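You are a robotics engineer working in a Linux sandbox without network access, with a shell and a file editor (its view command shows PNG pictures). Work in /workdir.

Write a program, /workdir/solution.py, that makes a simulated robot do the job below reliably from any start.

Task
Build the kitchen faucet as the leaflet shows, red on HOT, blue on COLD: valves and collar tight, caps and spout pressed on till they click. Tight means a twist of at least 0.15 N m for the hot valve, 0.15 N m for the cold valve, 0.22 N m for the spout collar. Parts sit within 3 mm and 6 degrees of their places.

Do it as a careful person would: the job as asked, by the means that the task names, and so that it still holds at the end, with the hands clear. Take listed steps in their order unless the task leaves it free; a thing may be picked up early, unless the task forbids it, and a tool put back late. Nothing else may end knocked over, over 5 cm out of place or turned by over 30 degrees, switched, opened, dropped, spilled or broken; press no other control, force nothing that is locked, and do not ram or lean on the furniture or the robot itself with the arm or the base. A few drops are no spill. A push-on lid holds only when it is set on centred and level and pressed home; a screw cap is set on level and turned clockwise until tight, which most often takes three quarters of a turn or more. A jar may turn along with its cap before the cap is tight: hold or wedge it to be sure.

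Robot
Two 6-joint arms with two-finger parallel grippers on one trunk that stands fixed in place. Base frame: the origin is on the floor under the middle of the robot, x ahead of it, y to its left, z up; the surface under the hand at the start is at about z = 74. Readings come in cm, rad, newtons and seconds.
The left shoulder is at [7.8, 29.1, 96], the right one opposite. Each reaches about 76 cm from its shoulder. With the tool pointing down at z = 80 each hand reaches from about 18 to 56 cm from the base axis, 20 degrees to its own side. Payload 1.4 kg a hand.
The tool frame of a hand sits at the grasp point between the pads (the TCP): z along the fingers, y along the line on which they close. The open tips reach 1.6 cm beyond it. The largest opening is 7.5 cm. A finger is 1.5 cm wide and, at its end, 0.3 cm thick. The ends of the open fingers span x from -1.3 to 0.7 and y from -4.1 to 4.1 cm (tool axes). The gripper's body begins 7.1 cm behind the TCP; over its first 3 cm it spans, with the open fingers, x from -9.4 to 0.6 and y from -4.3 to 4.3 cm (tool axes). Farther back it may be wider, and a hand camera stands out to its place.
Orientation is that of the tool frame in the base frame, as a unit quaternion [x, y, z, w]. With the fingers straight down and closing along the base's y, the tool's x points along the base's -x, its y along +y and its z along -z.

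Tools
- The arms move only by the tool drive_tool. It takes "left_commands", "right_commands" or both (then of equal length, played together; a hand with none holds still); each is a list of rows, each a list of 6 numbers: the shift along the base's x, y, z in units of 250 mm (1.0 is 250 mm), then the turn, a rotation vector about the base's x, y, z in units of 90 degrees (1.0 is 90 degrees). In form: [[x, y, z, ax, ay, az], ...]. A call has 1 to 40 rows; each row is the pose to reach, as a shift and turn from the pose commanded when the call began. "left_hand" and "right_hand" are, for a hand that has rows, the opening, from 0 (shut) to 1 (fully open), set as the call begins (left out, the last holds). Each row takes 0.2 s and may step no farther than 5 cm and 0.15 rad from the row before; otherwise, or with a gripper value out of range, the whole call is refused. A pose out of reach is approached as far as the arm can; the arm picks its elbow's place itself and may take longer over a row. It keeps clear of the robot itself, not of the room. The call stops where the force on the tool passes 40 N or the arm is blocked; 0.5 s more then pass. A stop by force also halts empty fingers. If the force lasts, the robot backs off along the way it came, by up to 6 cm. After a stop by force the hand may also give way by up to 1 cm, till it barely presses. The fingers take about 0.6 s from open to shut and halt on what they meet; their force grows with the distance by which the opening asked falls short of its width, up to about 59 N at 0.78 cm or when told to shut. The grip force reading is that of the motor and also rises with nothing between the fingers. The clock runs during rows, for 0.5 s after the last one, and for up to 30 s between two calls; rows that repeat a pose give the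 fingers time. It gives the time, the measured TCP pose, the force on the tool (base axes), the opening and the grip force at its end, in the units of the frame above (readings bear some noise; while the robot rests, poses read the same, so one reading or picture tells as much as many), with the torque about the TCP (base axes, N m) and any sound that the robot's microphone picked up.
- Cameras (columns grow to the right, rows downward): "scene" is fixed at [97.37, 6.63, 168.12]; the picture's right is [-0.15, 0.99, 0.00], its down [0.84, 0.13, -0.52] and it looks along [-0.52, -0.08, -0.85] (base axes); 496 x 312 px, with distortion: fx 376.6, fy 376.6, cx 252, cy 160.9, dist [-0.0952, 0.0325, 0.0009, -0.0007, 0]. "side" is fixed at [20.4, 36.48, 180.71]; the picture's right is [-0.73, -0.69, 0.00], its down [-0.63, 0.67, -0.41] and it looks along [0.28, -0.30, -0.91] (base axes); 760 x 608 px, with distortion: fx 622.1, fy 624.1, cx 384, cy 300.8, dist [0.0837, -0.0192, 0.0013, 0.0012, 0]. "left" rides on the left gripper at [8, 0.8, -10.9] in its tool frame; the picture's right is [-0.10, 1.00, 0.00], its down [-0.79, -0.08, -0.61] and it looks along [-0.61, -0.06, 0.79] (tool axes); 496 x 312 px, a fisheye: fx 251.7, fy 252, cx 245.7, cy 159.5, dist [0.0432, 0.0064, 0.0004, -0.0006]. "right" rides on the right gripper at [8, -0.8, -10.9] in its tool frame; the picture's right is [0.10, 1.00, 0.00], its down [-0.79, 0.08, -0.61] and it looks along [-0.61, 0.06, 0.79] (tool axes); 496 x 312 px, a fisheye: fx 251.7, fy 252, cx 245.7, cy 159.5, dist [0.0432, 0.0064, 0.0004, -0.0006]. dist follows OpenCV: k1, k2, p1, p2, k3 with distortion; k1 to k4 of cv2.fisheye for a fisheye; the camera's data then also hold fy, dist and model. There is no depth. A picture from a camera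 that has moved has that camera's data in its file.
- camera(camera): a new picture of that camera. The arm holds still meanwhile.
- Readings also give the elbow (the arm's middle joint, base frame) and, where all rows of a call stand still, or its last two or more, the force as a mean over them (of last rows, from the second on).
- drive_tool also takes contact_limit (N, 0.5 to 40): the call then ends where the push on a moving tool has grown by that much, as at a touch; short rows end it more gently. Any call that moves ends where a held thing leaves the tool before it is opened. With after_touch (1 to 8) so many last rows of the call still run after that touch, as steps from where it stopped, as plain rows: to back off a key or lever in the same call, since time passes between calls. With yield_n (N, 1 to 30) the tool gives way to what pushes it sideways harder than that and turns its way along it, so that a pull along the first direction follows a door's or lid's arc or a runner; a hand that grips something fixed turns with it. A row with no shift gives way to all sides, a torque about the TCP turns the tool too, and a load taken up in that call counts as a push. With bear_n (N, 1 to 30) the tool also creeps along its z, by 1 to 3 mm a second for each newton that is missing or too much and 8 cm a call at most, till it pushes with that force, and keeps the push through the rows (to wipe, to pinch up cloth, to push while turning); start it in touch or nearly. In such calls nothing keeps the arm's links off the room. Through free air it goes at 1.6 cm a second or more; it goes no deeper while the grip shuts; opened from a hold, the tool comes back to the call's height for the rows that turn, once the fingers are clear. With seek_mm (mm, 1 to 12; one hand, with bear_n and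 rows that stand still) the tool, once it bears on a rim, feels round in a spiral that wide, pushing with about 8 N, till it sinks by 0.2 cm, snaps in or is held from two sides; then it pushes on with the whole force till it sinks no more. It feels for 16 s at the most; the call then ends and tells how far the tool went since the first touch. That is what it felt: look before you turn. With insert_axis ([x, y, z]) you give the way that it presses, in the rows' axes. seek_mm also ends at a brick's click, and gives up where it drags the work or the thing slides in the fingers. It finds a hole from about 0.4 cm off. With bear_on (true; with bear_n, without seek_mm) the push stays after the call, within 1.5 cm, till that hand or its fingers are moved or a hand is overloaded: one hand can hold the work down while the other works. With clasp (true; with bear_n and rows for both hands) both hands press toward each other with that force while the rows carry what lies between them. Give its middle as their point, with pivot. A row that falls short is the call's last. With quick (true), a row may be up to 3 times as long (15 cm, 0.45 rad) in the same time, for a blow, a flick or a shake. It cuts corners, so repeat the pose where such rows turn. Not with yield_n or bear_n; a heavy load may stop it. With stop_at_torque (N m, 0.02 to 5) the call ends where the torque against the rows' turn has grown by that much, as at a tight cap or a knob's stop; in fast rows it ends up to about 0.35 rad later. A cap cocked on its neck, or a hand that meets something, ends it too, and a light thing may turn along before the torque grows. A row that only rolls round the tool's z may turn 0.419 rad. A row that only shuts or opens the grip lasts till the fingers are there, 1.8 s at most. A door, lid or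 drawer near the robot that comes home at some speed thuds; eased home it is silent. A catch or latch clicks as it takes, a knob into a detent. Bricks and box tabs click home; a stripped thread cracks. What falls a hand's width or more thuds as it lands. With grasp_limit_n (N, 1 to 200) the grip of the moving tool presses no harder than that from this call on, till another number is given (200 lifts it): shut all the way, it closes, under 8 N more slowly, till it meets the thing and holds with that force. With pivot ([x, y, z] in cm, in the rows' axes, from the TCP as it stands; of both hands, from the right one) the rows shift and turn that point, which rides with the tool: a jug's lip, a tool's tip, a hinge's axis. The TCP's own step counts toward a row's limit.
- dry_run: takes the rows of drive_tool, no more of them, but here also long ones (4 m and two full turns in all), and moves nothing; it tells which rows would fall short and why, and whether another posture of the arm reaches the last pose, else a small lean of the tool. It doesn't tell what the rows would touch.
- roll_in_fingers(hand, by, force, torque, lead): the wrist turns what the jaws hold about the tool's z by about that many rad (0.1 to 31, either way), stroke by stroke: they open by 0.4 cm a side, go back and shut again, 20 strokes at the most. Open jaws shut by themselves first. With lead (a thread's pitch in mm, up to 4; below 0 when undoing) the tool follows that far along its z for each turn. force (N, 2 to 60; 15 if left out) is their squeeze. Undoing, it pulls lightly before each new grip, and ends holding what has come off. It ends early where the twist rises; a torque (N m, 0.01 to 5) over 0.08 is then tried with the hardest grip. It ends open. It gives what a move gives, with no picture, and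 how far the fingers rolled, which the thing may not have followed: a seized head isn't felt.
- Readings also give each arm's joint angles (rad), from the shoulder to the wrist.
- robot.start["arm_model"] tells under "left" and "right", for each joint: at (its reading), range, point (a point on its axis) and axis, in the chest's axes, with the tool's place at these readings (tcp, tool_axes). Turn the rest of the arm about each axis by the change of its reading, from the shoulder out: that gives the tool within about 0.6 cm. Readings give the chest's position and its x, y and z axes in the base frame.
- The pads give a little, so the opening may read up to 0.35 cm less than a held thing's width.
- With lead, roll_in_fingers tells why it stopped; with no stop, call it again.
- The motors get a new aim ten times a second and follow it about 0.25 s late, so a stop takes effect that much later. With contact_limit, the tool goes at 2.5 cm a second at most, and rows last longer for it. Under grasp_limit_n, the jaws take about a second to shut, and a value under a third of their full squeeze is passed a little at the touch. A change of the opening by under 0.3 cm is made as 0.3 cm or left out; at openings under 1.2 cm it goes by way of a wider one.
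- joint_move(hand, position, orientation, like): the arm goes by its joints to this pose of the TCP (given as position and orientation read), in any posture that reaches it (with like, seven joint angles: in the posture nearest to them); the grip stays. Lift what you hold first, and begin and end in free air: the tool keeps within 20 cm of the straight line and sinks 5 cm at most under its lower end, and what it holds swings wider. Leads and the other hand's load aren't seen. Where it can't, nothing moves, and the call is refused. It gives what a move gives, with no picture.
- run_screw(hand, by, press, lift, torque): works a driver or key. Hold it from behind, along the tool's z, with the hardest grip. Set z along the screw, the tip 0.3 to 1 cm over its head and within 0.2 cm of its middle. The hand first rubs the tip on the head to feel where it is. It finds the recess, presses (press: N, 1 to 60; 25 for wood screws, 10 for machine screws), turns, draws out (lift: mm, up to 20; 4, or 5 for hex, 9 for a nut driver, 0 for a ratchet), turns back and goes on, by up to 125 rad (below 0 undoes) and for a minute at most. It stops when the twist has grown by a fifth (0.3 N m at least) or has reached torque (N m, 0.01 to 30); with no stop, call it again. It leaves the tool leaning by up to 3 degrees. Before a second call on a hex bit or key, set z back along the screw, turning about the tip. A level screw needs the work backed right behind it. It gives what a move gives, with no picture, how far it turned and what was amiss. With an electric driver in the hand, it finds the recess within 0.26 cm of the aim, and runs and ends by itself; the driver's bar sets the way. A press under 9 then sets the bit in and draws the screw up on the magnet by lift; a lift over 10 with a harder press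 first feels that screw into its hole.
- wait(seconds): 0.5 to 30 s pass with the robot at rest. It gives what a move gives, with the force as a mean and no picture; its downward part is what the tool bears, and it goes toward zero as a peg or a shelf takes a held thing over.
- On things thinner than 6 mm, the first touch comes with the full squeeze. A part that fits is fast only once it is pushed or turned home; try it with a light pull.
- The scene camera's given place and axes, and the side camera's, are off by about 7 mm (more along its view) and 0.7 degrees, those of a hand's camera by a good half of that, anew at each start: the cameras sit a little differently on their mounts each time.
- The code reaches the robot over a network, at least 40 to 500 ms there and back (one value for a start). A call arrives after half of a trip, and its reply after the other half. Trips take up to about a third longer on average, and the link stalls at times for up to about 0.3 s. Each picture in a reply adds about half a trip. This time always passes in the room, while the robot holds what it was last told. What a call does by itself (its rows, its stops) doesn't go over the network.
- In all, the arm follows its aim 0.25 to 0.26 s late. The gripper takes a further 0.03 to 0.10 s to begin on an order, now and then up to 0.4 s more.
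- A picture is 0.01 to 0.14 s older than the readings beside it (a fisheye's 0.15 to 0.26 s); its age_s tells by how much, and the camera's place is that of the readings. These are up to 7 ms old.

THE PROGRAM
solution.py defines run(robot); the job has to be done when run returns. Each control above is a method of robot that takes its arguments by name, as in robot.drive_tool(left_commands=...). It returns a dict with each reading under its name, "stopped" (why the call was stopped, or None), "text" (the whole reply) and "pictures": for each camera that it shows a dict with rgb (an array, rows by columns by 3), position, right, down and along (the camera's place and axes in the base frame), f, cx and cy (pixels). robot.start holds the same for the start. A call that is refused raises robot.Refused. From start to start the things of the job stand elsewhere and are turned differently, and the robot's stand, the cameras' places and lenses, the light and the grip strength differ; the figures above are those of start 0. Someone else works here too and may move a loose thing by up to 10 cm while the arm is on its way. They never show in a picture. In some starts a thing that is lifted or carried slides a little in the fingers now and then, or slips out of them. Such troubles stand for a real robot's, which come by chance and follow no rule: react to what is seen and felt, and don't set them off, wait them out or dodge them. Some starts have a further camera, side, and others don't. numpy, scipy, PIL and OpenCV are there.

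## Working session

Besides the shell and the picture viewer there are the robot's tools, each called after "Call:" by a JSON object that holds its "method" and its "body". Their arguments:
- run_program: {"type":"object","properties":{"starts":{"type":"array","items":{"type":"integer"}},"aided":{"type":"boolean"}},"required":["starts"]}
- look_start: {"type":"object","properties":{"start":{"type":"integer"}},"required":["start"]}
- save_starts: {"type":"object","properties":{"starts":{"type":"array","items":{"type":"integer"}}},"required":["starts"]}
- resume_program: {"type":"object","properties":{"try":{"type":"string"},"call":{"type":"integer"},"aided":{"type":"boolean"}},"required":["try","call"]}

Start 0 reads:
clock: 0.0
left_position: [29.31, 15.97, 100.42]
left_orientation: [0.002, 1.0, -0.003, 0.0]
left_force: [0.1, 1.0, -0.1]
left_ft_torque: [0.01, 0.01, 0.03]
left_gripper_width: 7.51
left_grasp_force: 0.0
left_joint angles: [0.466, 0.147, 0.0, 1.573, 1.419, 1.564, 0.461]
left_elbow: [11.21, 27.39, 122.09]
right_position: [30.5, -14.05, 100.44]
right_orientation: [-0.003, 1.0, 0.0, 0.004]
right_force: [0.2, -0.5, 1.0]
right_ft_torque: [-0.01, -0.01, -0.03]
right_gripper_width: 7.51
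right_grasp_force: 0.0
right_joint angles: [0.508, 0.22, 0.0, 1.482, 1.433, 1.576, 0.503]
right_elbow: [12.8, -26.21, 121.79]
chest position: [0.0, -0.02, 96.01]
chest axes: [[1.0, -0.0002, 0.0], [0.0002, 1.0, 0.0], [0.0, 0.0, 1.0]]
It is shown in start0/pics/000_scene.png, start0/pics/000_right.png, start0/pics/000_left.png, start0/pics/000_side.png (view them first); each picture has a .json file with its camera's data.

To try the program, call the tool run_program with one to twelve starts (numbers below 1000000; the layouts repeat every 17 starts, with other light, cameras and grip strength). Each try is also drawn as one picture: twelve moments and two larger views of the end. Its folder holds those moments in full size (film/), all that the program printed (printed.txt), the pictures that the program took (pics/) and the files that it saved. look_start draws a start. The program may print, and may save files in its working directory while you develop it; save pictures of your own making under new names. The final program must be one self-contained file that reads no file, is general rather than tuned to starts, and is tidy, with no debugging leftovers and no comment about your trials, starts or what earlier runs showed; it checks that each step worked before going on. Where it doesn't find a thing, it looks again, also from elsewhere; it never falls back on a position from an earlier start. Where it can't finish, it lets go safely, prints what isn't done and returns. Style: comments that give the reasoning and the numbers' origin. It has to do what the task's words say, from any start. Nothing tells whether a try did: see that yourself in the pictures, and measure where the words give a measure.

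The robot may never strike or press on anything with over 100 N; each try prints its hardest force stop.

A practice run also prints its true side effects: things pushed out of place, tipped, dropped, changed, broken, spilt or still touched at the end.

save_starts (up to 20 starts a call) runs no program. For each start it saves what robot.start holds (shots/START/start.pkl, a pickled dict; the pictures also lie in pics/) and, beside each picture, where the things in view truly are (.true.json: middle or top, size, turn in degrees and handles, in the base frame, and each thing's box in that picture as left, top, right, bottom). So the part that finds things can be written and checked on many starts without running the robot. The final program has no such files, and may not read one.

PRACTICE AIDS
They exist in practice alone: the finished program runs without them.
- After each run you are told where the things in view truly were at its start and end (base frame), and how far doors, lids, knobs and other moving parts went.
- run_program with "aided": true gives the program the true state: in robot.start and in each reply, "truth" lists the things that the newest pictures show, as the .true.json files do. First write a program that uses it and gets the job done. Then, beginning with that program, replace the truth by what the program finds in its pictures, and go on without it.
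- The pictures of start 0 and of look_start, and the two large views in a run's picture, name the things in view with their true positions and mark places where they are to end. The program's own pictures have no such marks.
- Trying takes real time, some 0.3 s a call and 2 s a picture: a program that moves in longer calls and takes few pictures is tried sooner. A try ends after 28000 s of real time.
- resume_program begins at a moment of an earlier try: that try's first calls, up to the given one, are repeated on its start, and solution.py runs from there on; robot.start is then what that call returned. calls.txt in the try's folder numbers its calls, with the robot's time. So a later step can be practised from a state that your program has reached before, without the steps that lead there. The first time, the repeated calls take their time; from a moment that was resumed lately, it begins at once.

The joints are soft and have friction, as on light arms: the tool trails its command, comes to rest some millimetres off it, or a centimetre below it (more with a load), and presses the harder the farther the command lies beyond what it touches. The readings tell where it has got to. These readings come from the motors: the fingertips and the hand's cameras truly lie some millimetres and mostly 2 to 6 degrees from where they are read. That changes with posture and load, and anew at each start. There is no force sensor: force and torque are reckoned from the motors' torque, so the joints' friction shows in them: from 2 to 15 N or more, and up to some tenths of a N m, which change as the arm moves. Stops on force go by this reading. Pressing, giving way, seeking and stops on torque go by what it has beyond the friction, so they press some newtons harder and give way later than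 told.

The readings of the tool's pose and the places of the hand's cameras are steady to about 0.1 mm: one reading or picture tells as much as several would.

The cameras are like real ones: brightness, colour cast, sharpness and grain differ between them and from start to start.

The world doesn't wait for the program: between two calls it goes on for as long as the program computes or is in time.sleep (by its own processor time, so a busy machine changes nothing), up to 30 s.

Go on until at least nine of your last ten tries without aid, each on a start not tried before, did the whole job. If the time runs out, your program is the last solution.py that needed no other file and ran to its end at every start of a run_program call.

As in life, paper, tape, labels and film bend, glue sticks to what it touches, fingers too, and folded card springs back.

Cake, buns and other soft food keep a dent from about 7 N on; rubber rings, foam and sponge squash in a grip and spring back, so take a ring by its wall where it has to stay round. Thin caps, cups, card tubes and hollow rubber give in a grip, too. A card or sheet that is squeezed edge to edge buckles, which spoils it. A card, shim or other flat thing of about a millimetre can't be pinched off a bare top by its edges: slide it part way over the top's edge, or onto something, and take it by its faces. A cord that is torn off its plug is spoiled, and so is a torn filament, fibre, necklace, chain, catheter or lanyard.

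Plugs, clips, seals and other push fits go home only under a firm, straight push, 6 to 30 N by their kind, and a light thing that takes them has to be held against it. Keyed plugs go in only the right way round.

```bash
cd /workdir; ls -laR . | head -50; cat start0/pics/*.json; nproc; free -g; python3 -V; pip list 2>/dev/null
```

```text
.:
total 16
drwxr-xr-x  4 agent agent 4096 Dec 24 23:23 .
drwxr-xr-x 22 root  root  4096 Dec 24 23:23 ..
drwxr-xr-x  2 agent agent 4096 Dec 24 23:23 pics
drwxr-xr-x  3 agent agent 4096 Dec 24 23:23 start0

./pics:
total 8
drwxr-xr-x 2 agent agent 4096 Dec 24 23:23 .
drwxr-xr-x 4 agent agent 4096 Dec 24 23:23 ..

./start0:
total 12
drwxr-xr-x 3 agent agent 4096 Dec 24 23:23 .
drwxr-xr-x 4 agent agent 4096 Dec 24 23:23 ..
drwxr-xr-x 2 agent agent 4096 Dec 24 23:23 pics

./start0/pics:
total 1380
drwxr-xr-x 2 agent agent   4096 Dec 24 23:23 .
drwxr-xr-x 3 agent agent   4096 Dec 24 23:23 ..
-rw-r--r-- 1 agent agent    273 Jan  1  1970 000_left.json
-rw-r--r-- 1 agent agent 213661 Jan  1  1970 000_left.png
-rw-r--r-- 1 agent agent    272 Jan  1  1970 000_right.json
-rw-r--r-- 1 agent agent 241436 Jan  1  1970 000_right.png
-rw-r--r-- 1 agent agent    271 Jan  1  1970 000_scene.json
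-rw-r--r-- 1 agent agent 245345 Jan  1  1970 000_scene.png
-rw-r--r-- 1 agent agent    271 Jan  1  1970 000_side.json
-rw-r--r-- 1 agent agent 681334 Jan  1  1970 000_side.png
{"position": [21.23, 16.91, 111.25], "right": [0.1023, 0.9948, -0.0054], "down": [0.7852, -0.0774, 0.6145], "along": [0.6108, -0.0671, -0.7889], "f": 251.7, "cx": 245.7, "cy": 159.5, "fy": 252.0, "dist": [0.0432, 0.0064, 0.0004, -0.0006], "model": "fisheye", "age_s": 0.22}{"position": [22.42, -14.87, 111.29], "right": [-0.1016, 0.9948, -0.0005], "down": [0.7803, 0.08, 0.6203], "along": [0.6171, 0.0626, -0.7844], "f": 251.7, "cx": 245.7, "cy": 159.5, "fy": 252.0, "dist": [0.0432, 0.0064, 0.0004, -0.0006], "model": "fisheye", "age_s": 0.212}{"position": [97.37, 6.63, 168.12], "right": [-0.1525, 0.9883, 0.0], "down": [0.843, 0.1301, -0.522], "along": [-0.5159, -0.0796, -0.853], "f": 376.6, "cx": 252.0, "cy": 160.9, "fy": 376.6, "dist": [-0.0952, 0.0325, 0.0009, -0.0007, 0], "model": "radial", "age_s": 0.018}{"position": [20.4, 36.48, 180.71], "right": [-0.7285, -0.685, 0.0], "down": [-0.6261, 0.6658, -0.4059], "along": [0.278, -0.2957, -0.9139], "f": 622.1, "cx": 384.0, "cy": 300.8, "fy": 624.1, "dist": [0.0837, -0.0192, 0.0013, 0.0012, 0], "model": "radial", "age_s": 0.03}2
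               total        used        free      shared  buff/cache   available
Mem:               3           0           3           0           0           3
Swap:              0           0           0
Python 3.13.15
```

View /workdir/start0/pics/000_scene.png

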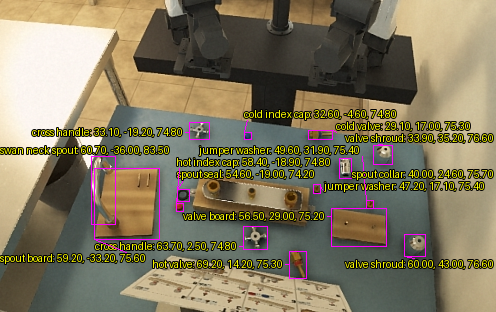

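View /workdir/start0/pics/000_side.png

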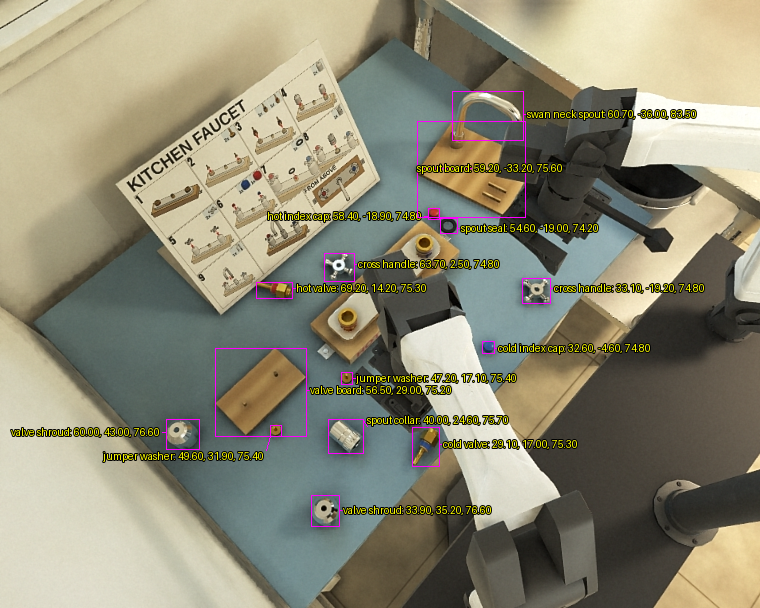

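View /workdir/start0/pics/000_left.png

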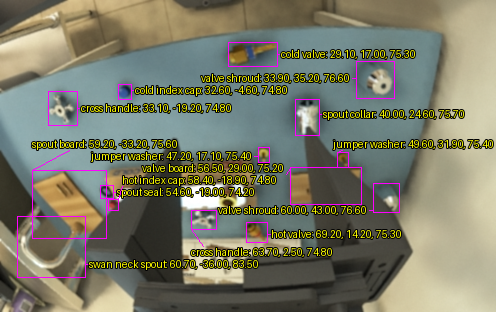

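View /workdir/start0/pics/000_right.png

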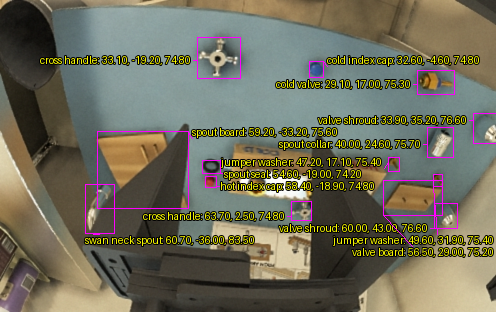

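Call:
{"method": "save_starts", "body": {"starts": [0,1,2,3,4,5,6,7,8,9,10,11,12,13,14,15,16]}}

```text
shots/0: start.pkl, pics/000_scene.true.json, pics/000_right.true.json, pics/000_left.true.json, pics/000_side.true.json
shots/1: start.pkl, pics/000_scene.true.json, pics/000_right.true.json, pics/000_left.true.json, pics/000_side.true.json
shots/2: start.pkl, pics/000_scene.true.json, pics/000_right.true.json, pics/000_left.true.json, pics/000_side.true.json
shots/3: start.pkl, pics/000_scene.true.json, pics/000_right.true.json, pics/000_left.true.json, pics/000_side.true.json
shots/4: start.pkl, pics/000_scene.true.json, pics/000_right.true.json, pics/000_left.true.json, pics/000_side.true.json
shots/5: start.pkl, pics/000_scene.true.json, pics/000_right.true.json, pics/000_left.true.json, pics/000_side.true.json
shots/6: start.pkl, pics/000_scene.true.json, pics/000_right.true.json, pics/000_left.true.json, pics/000_side.true.json
shots/7: start.pkl, pics/000_scene.true.json, pics/000_right.true.json, pics/000_left.true.json, pics/000_side.true.json
shots/8: start.pkl, pics/000_scene.true.json, pics/000_right.true.json, pics/000_left.true.json, pics/000_side.true.json
shots/9: start.pkl, pics/000_scene.true.json, pics/000_right.true.json, pics/000_left.true.json, pics/000_side.true.json
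shots/10: start.pkl, pics/000_scene.true.json, pics/000_right.true.json, pics/000_left.true.json, pics/000_side.true.json
shots/11: start.pkl, pics/000_scene.true.json, pics/000_right.true.json, pics/000_left.true.json, pics/000_side.true.json
shots/12: start.pkl, pics/000_scene.true.json, pics/000_right.true.json, pics/000_left.true.json, pics/000_side.true.json
shots/13: start.pkl, pics/000_scene.true.json, pics/000_right.true.json, pics/000_left.true.json, pics/000_side.true.json
shots/14: start.pkl, pics/000_scene.true.json, pics/000_right.true.json, pics/000_left.true.json, pics/000_side.true.json
shots/15: start.pkl, pics/000_scene.true.json, pics/000_right.true.json, pics/000_left.true.json, pics/000_side.true.json
shots/16: start.pkl, pics/000_scene.true.json, pics/000_right.true.json, pics/000_left.true.json, pics/000_side.true.json
```

```bash
cd /workdir; ls shots/0 shots/0/pics; cat shots/0/pics/000_scene.true.json; echo; python3 -c "
import pickle,numpy as np
d=pickle.load(open('shots/0/start.pkl','rb'))
for k,v in d.items():
    if k=='pictures':
        for c,p in v.items(): print(c,{a:(b.shape if hasattr(b,'shape') and b.ndim==3 else b) for a,b in p.items()})
    else: print(k,':',v)
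"; python3 -c "import cv2,scipy,numpy,PIL;print(cv2.__version__,scipy.__version__,numpy.__version__,PIL.__version__)"; python3 -c "import torch"; python3 -c "import sklearn"; python3 -c "import matplotlib"; which gcc g++ cc
```

```text
shots/0:
pics
start.pkl

shots/0/pics:
000_left.json
000_left.png
000_left.true.json
000_right.json
000_right.png
000_right.true.json
000_scene.json
000_scene.png
000_scene.true.json
000_side.json
000_side.png
000_side.true.json
{"time_s": 0.0, "things": [{"name": "jumper washer", "centre": [47.2, 17.1, 75.4], "size": [1.9, 1.9, 2.8], "yaw": 38.0, "tilt": 0, "foot_top_z": [74.0, 76.8], "box": [313, 184, 320, 193]}, {"name": "valve shroud", "centre": [60.0, 43.0, 76.6], "size": [4.2, 4.2, 5.2], "yaw": -166.0, "tilt": 0, "foot_top_z": [74.0, 79.2], "box": [404, 234, 425, 256]}, {"name": "cross handle", "centre": [33.1, -19.2, 74.8], "size": [6.0, 6.0, 1.6], "yaw": -92.0, "tilt": 0, "foot_top_z": [74.0, 75.6], "box": [189, 122, 209, 139]}, {"name": "jumper washer", "centre": [49.6, 31.9, 75.4], "size": [1.9, 1.9, 2.8], "yaw": 157.0, "tilt": 0, "foot_top_z": [74.0, 76.8], "box": [366, 200, 373, 208]}, {"name": "valve shroud", "centre": [33.9, 35.2, 76.6], "size": [4.2, 4.2, 5.2], "yaw": 42.0, "tilt": 0, "foot_top_z": [74.0, 79.2], "box": [373, 145, 392, 164]}, {"name": "cross handle", "centre": [63.7, 2.5, 74.8], "size": [6.0, 6.0, 1.6], "yaw": -162.0, "tilt": 0, "foot_top_z": [74.0, 75.6], "box": [243, 226, 267, 249]}, {"name": "spout seal", "centre": [54.6, -19.0, 74.2], "size": [3.4, 3.4, 0.5], "yaw": -76.0, "tilt": 0, "foot_top_z": [74.0, 74.5], "box": [177, 189, 189, 201]}, {"name": "hot valve", "centre": [69.2, 14.2, 75.3], "size": [2.6, 3.0, 6.7], "yaw": 27.0, "tilt": 90, "foot_top_z": [74.0, 76.6], "box": [289, 251, 306, 278]}, {"name":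 "hot index cap", "centre": [58.4, -18.9, 74.8], "size": [2.0, 2.0, 1.5], "yaw": 150.0, "tilt": 0, "foot_top_z": [74.0, 75.5], "box": [176, 203, 183, 211]}, {"name": "cold valve", "centre": [29.1, 17.0, 75.3], "size": [2.6, 3.0, 6.7], "yaw": 100.0, "tilt": 90, "foot_top_z": [74.0, 76.6], "box": [308, 130, 332, 139]}, {"name": "cold index cap", "centre": [32.6, -4.6, 74.8], "size": [2.0, 2.0, 1.5], "yaw": 77.0, "tilt": 0, "foot_top_z": [74.0, 75.5], "box": [244, 132, 251, 139]}, {"name": "spout collar", "centre": [40.0, 24.6, 75.7], "size": [3.4, 3.4, 4.8], "yaw": -15.0, "tilt": 90, "foot_top_z": [74.0, 77.4], "box": [339, 158, 351, 178]}, {"name": "swan neck spout", "centre": [60.7, -36.0, 83.5], "size": [2.2, 13.2, 17.1], "yaw": -78.0, "tilt": 1, "foot_top_z": [74.8, 92.2], "box": [91, 156, 115, 224]}, {"name": "valve board", "centre": [56.5, 29.0, 75.2], "size": [14.0, 8.0, 2.4], "yaw": -90.0, "tilt": 0, "foot_top_z": [74.0, 76.4], "box": [331, 208, 386, 246]}, {"name": "spout board", "centre": [59.2, -33.2, 75.6], "size": [15.0, 20.0, 3.2], "yaw": -78.0, "tilt": 0, "foot_top_z": [74.0, 77.2], "box": [94, 168, 159, 239]}]}
stopped : None
text : clock: 0.0
left_position: [29.31, 15.97, 100.42]
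left_orientation: [0.002, 1.0, -0.003, 0.0]
left_force: [0.1, 1.0, -0.1]
left_ft_torque: [0.01, 0.01, 0.03]
left_gripper_width: 7.51
left_grasp_force: 0.0
left_joint angles: [0.466, 0.147, 0.0, 1.573, 1.419, 1.564, 0.461]
left_elbow: [11.21, 27.39, 122.09]
right_position: [30.5, -14.05, 100.44]
right_orientation: [-0.003, 1.0, 0.0, 0.004]
right_force: [0.2, -0.5, 1.0]
right_ft_torque: [-0.01, -0.01, -0.03]
right_gripper_width: 7.51
right_grasp_force: 0.0
right_joint angles: [0.508, 0.22, 0.0, 1.482, 1.433, 1.576, 0.503]
right_elbow: [12.8, -26.21, 121.79]
chest position: [0.0, -0.02, 96.01]
chest axes: [[1.0, -0.0002, 0.0], [0.0002, 1.0, 0.0], [0.0, 0.0, 1.0]]
clock : 0.0
left_position : [29.31, 15.97, 100.42]
left_orientation : [0.002, 1.0, -0.003, 0.0]
left_force : [0.1, 1.0, -0.1]
left_ft_torque : [0.01, 0.01, 0.03]
left_gripper_width : 7.51
left_grasp_force : 0.0
left_joint angles : [0.466, 0.147, 0.0, 1.573, 1.419, 1.564, 0.461]
left_elbow : [11.21, 27.39, 122.09]
right_position : [30.5, -14.05, 100.44]
right_orientation : [-0.003, 1.0, 0.0, 0.004]
right_force : [0.2, -0.5, 1.0]
right_ft_torque : [-0.01, -0.01, -0.03]
right_gripper_width : 7.51
right_grasp_force : 0.0
right_joint angles : [0.508, 0.22, 0.0, 1.482, 1.433, 1.576, 0.503]
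right_elbow : [12.8, -26.21, 121.79]
chest position : [0.0, -0.02, 96.01]
chest axes : [[1.0, -0.0002, 0.0], [0.0002, 1.0, 0.0], [0.0, 0.0, 1.0]]
scene {'position': array([ 97.37,   6.63, 168.12]), 'right': array([-0.1525,  0.9883,  0.    ]), 'down': array([ 0.843 ,  0.1301, -0.522 ]), 'along': array([-0.5159, -0.0796, -0.853 ]), 'f': 376.6, 'cx': 252.0, 'cy': 160.9, 'fy': 376.6, 'dist': array([-0.0952,  0.0325,  0.0009, -0.0007,  0.    ]), 'model': 'radial', 'age_s': 0.018, 'rgb': (312, 496, 3)}
right {'position': array([ 22.42, -14.87, 111.29]), 'right': array([-1.016e-01,  9.948e-01, -5.000e-04]), 'down': array([0.7803, 0.08  , 0.6203]), 'along': array([ 0.6171,  0.0626, -0.7844]), 'f': 251.7, 'cx': 245.7, 'cy': 159.5, 'fy': 252.0, 'dist': array([ 0.0432,  0.0064,  0.0004, -0.0006]), 'model': 'fisheye', 'age_s': 0.212, 'rgb': (312, 496, 3)}
left {'position': array([ 21.23,  16.91, 111.25]), 'right': array([ 0.1023,  0.9948, -0.0054]), 'down': array([ 0.7852, -0.0774,  0.6145]), 'along': array([ 0.6108, -0.0671, -0.7889]), 'f': 251.7, 'cx': 245.7, 'cy': 159.5, 'fy': 252.0, 'dist': array([ 0.0432,  0.0064,  0.0004, -0.0006]), 'model': 'fisheye', 'age_s': 0.22, 'rgb': (312, 496, 3)}
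side {'position': array([ 20.4 ,  36.48, 180.71]), 'right': array([-0.7285, -0.685 ,  0.    ]), 'down': array([-0.6261,  0.6658, -0.4059]), 'along': array([ 0.278 , -0.2957, -0.9139]), 'f': 622.1, 'cx': 384.0, 'cy': 300.8, 'fy': 624.1, 'dist': array([ 0.0837, -0.0192,  0.0013,  0.0012,  0.    ]), 'model': 'radial', 'age_s': 0.03, 'rgb': (608, 760, 3)}
arm_model : {'left': {'at': [0.46548, 0.14661, 0.0, 1.57184, 1.41965, 1.56434, 0.46129], 'range': [[-2.58309, 3.01942], [-1.53589, 2.05949], [0.0, 0.0], [0.03491, 3.05433], [-1.53589, 1.53589], [0.03491, 3.10669], [-2.05949, 2.05949]], 'point': [[6.0, 30.0, -4.09], [7.79, 29.1, 0.0], [7.79, 29.1, 0.0], [11.23, 27.37, 26.12], [33.68, 16.1, 28.45], [37.23, 14.31, 21.06], [33.7, 16.06, 17.52]], 'axis': [[0.0, 0.0, -1.0], [0.4488, 0.8936, 0.0], [0.0, 0.0, 0.0], [0.4488, 0.8936, 0.0], [0.4488, 0.8936, 0.0], [0.8936, -0.4488, 0.0034], [-0.0001, 0.0072, 1.0]], 'slides': [False, False, False, False, False, False, False], 'tcp': [29.3, 15.99, 4.42], 'tool_axes': [[-1.0, 0.0041, -0.0002], [0.0041, 1.0, -0.0072], [0.0001, -0.0072, -1.0]]}, 'right': {'at': [0.50719, 0.22009, 0.0, 1.48213, 1.43239, 1.57551, 0.50231], 'range': [[-2.58309, 3.01942], [-1.53589, 2.05949], [0.0, 0.0], [0.03491, 3.05433], [-1.53589, 1.53589], [0.03491, 3.10669], [-2.05949, 2.05949]], 'point': [[6.0, -30.0, -4.09], [7.75, -29.03, 0.0], [7.75, -29.03, 0.0], [12.78, -26.23, 25.76], [34.7, -14.05, 28.5], [38.2, -12.11, 21.13], [34.78, -14.03, 17.57]], 'axis': [[0.0, 0.0, 1.0], [-0.4857, 0.8741, 0.0], [0.0, 0.0, 0.0], [-0.4857, 0.8741, 0.0], [-0.4857, 0.8741, 0.0], [-0.8741, -0.4857, -0.007], [0.0084, -0.0006, -1.0]], 'slides': [False, False, False, False, False, False, False], 'tcp': [30.49, -14.06, 4.44], 'tool_axes': [[-1.0, -0.0048, -0.0084], [-0.0048, 1.0, -0.0007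], [0.0084, -0.0006, -1.0]]}}
4.12.0 1.16.1 2.3.5 12.3.0Traceback (most recent call last):
  File "<string>", line 1, in <module>
    import torch
ModuleNotFoundError: No module named 'torch'
Traceback (most recent call last):
  File "<string>", line 1, in <module>
    import sklearn
ModuleNotFoundError: No module named 'sklearn'
Traceback (most recent call last):
  File "<string>", line 1, in <module>
    import matplotlib
ModuleNotFoundError: No module named 'matplotlib'
which: no gcc in (/usr/local/sbin:/usr/local/bin:/usr/sbin:/usr/bin:/sbin:/bin)
which: no g++ in (/usr/local/sbin:/usr/local/bin:/usr/sbin:/usr/bin:/sbin:/bin)
which: no cc in (/usr/local/sbin:/usr/local/bin:/usr/sbin:/usr/bin:/sbin:/bin)
```

```bash
cd /workdir; mkdir -p v; cat > tl.py <<'E'
import pickle,json,numpy as np,cv2,glob,os
from PIL import Image
def st(i): return pickle.load(open(f'/workdir/shots/{i}/start.pkl','rb'))
def tr(i):
    out=[]
    for f in sorted(glob.glob(f'/workdir/shots/{i}/pics/*.true.json')):
        for t in json.load(open(f))['things']:
            if not any(o['name']==t['name'] and o['centre']==t['centre'] for o in out): out.append(t)
    return out
def save(a,n,s=1):
    a=np.asarray(a)
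    if s!=1: a=cv2.resize(a,None,fx=s,fy=s,interpolation=cv2.INTER_CUBIC)
    Image.fromarray(a.astype(np.uint8)).save('/workdir/v/'+n+'.png')
def grid(ims,c):
    h=max(i.shape[0] for i in ims);w=max(i.shape[1] for i in ims)
    r=(len(ims)+c-1)//c
    o=np.zeros((r*h,c*w,3),np.uint8)
    for k,i in enumerate(ims):
        if i.ndim==2: i=np.dstack([i]*3)
        o[k//c*h:k//c*h+i.shape[0],k%c*w:k%c*w+i.shape[1]]=i
    return o
E
python3 -c "
from tl import *
d=st(0)
save(d['pictures']['side']['rgb'][30:330,100:400],'leaf',4)
save(d['pictures']['scene']['rgb'],'sc',3)
save(grid([st(i)['pictures']['scene']['rgb'] for i in range(1,13)],3),'g1')
for i in range(17):
    d=st(i);print(i,list(d['pictures']),d['chest position'],[p['rgb'].shape for p in d['pictures'].values()], d['pictures']['scene']['position'])
"
```

```text
0 ['scene', 'right', 'left', 'side'] [0.0, -0.02, 96.01] [(312, 496, 3), (312, 496, 3), (312, 496, 3), (608, 760, 3)] [ 97.37   6.63 168.12]
1 ['scene', 'right', 'left', 'side'] [0.0, -0.01, 96.02] [(312, 496, 3), (312, 496, 3), (312, 496, 3), (608, 760, 3)] [ 64.01 -75.14 140.68]
2 ['scene', 'right', 'left', 'side'] [0.01, 0.02, 96.01] [(312, 496, 3), (312, 496, 3), (312, 496, 3), (608, 760, 3)] [ 21.39 -66.98 148.36]
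3 ['scene', 'right', 'left', 'side'] [-0.0, 0.01, 96.01] [(312, 496, 3), (312, 496, 3), (312, 496, 3), (608, 760, 3)] [ 73.79 -36.32 163.68]
4 ['scene', 'right', 'left', 'side'] [-0.01, 0.01, 96.0] [(312, 496, 3), (312, 496, 3), (312, 496, 3), (608, 760, 3)] [ 78.03 -59.48 145.41]
5 ['scene', 'right', 'left', 'side'] [0.0, 0.02, 96.0] [(312, 496, 3), (312, 496, 3), (312, 496, 3), (608, 760, 3)] [ 29.55 -82.58 146.59]
6 ['scene', 'right', 'left', 'side'] [0.0, -0.01, 95.99] [(312, 496, 3), (312, 496, 3), (312, 496, 3), (608, 760, 3)] [ 21.22 -67.33 140.71]
7 ['scene', 'right', 'left', 'side'] [-0.0, 0.02, 95.99] [(312, 496, 3), (312, 496, 3), (312, 496, 3), (608, 760, 3)] [ 82.88 -55.74 149.82]
8 ['scene', 'right', 'left', 'side'] [-0.01, -0.01, 96.01] [(312, 496, 3), (312, 496, 3), (312, 496, 3), (608, 760, 3)] [ 73.27 -42.58 151.28]
9 ['scene', 'right', 'left', 'side'] [-0.01, -0.01, 96.03] [(312, 496, 3), (312, 496, 3), (312, 496, 3), (608, 760, 3)] [ 91.48  10.47 165.77]
10 ['scene', 'right', 'left', 'side'] [-0.01, -0.02, 96.0] [(312, 496, 3), (312, 496, 3), (312, 496, 3), (608, 760, 3)] [ 66.56 -62.67 192.36]
11 ['scene', 'right', 'left', 'side'] [-0.02, 0.0, 96.0] [(312, 496, 3), (312, 496, 3), (312, 496, 3), (608, 760, 3)] [ 52.69 -99.62 175.32]
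12 ['scene', 'right', 'left', 'side'] [-0.01, -0.01, 95.99] [(312, 496, 3), (312, 496, 3), (312, 496, 3), (608, 760, 3)] [ 86.67 -32.28 157.64]
13 ['scene', 'right', 'left', 'side'] [0.01, -0.03, 96.01] [(312, 496, 3), (312, 496, 3), (312, 496, 3), (608, 760, 3)] [ 92.12   6.89 169.68]
14 ['scene', 'right', 'left', 'side'] [0.0, 0.0, 96.01] [(312, 496, 3), (312, 496, 3), (312, 496, 3), (608, 760, 3)] [ 16.12 -72.76 149.66]
15 ['scene', 'right', 'left', 'side'] [-0.02, -0.01, 96.0] [(312, 496, 3), (312, 496, 3), (312, 496, 3), (608, 760, 3)] [ 16.09 -76.25 136.63]
16 ['scene', 'right', 'left', 'side'] [-0.01, -0.01, 96.01] [(312, 496, 3), (312, 496, 3), (312, 496, 3), (608, 760, 3)] [ 10.11 -46.88 169.59]
```

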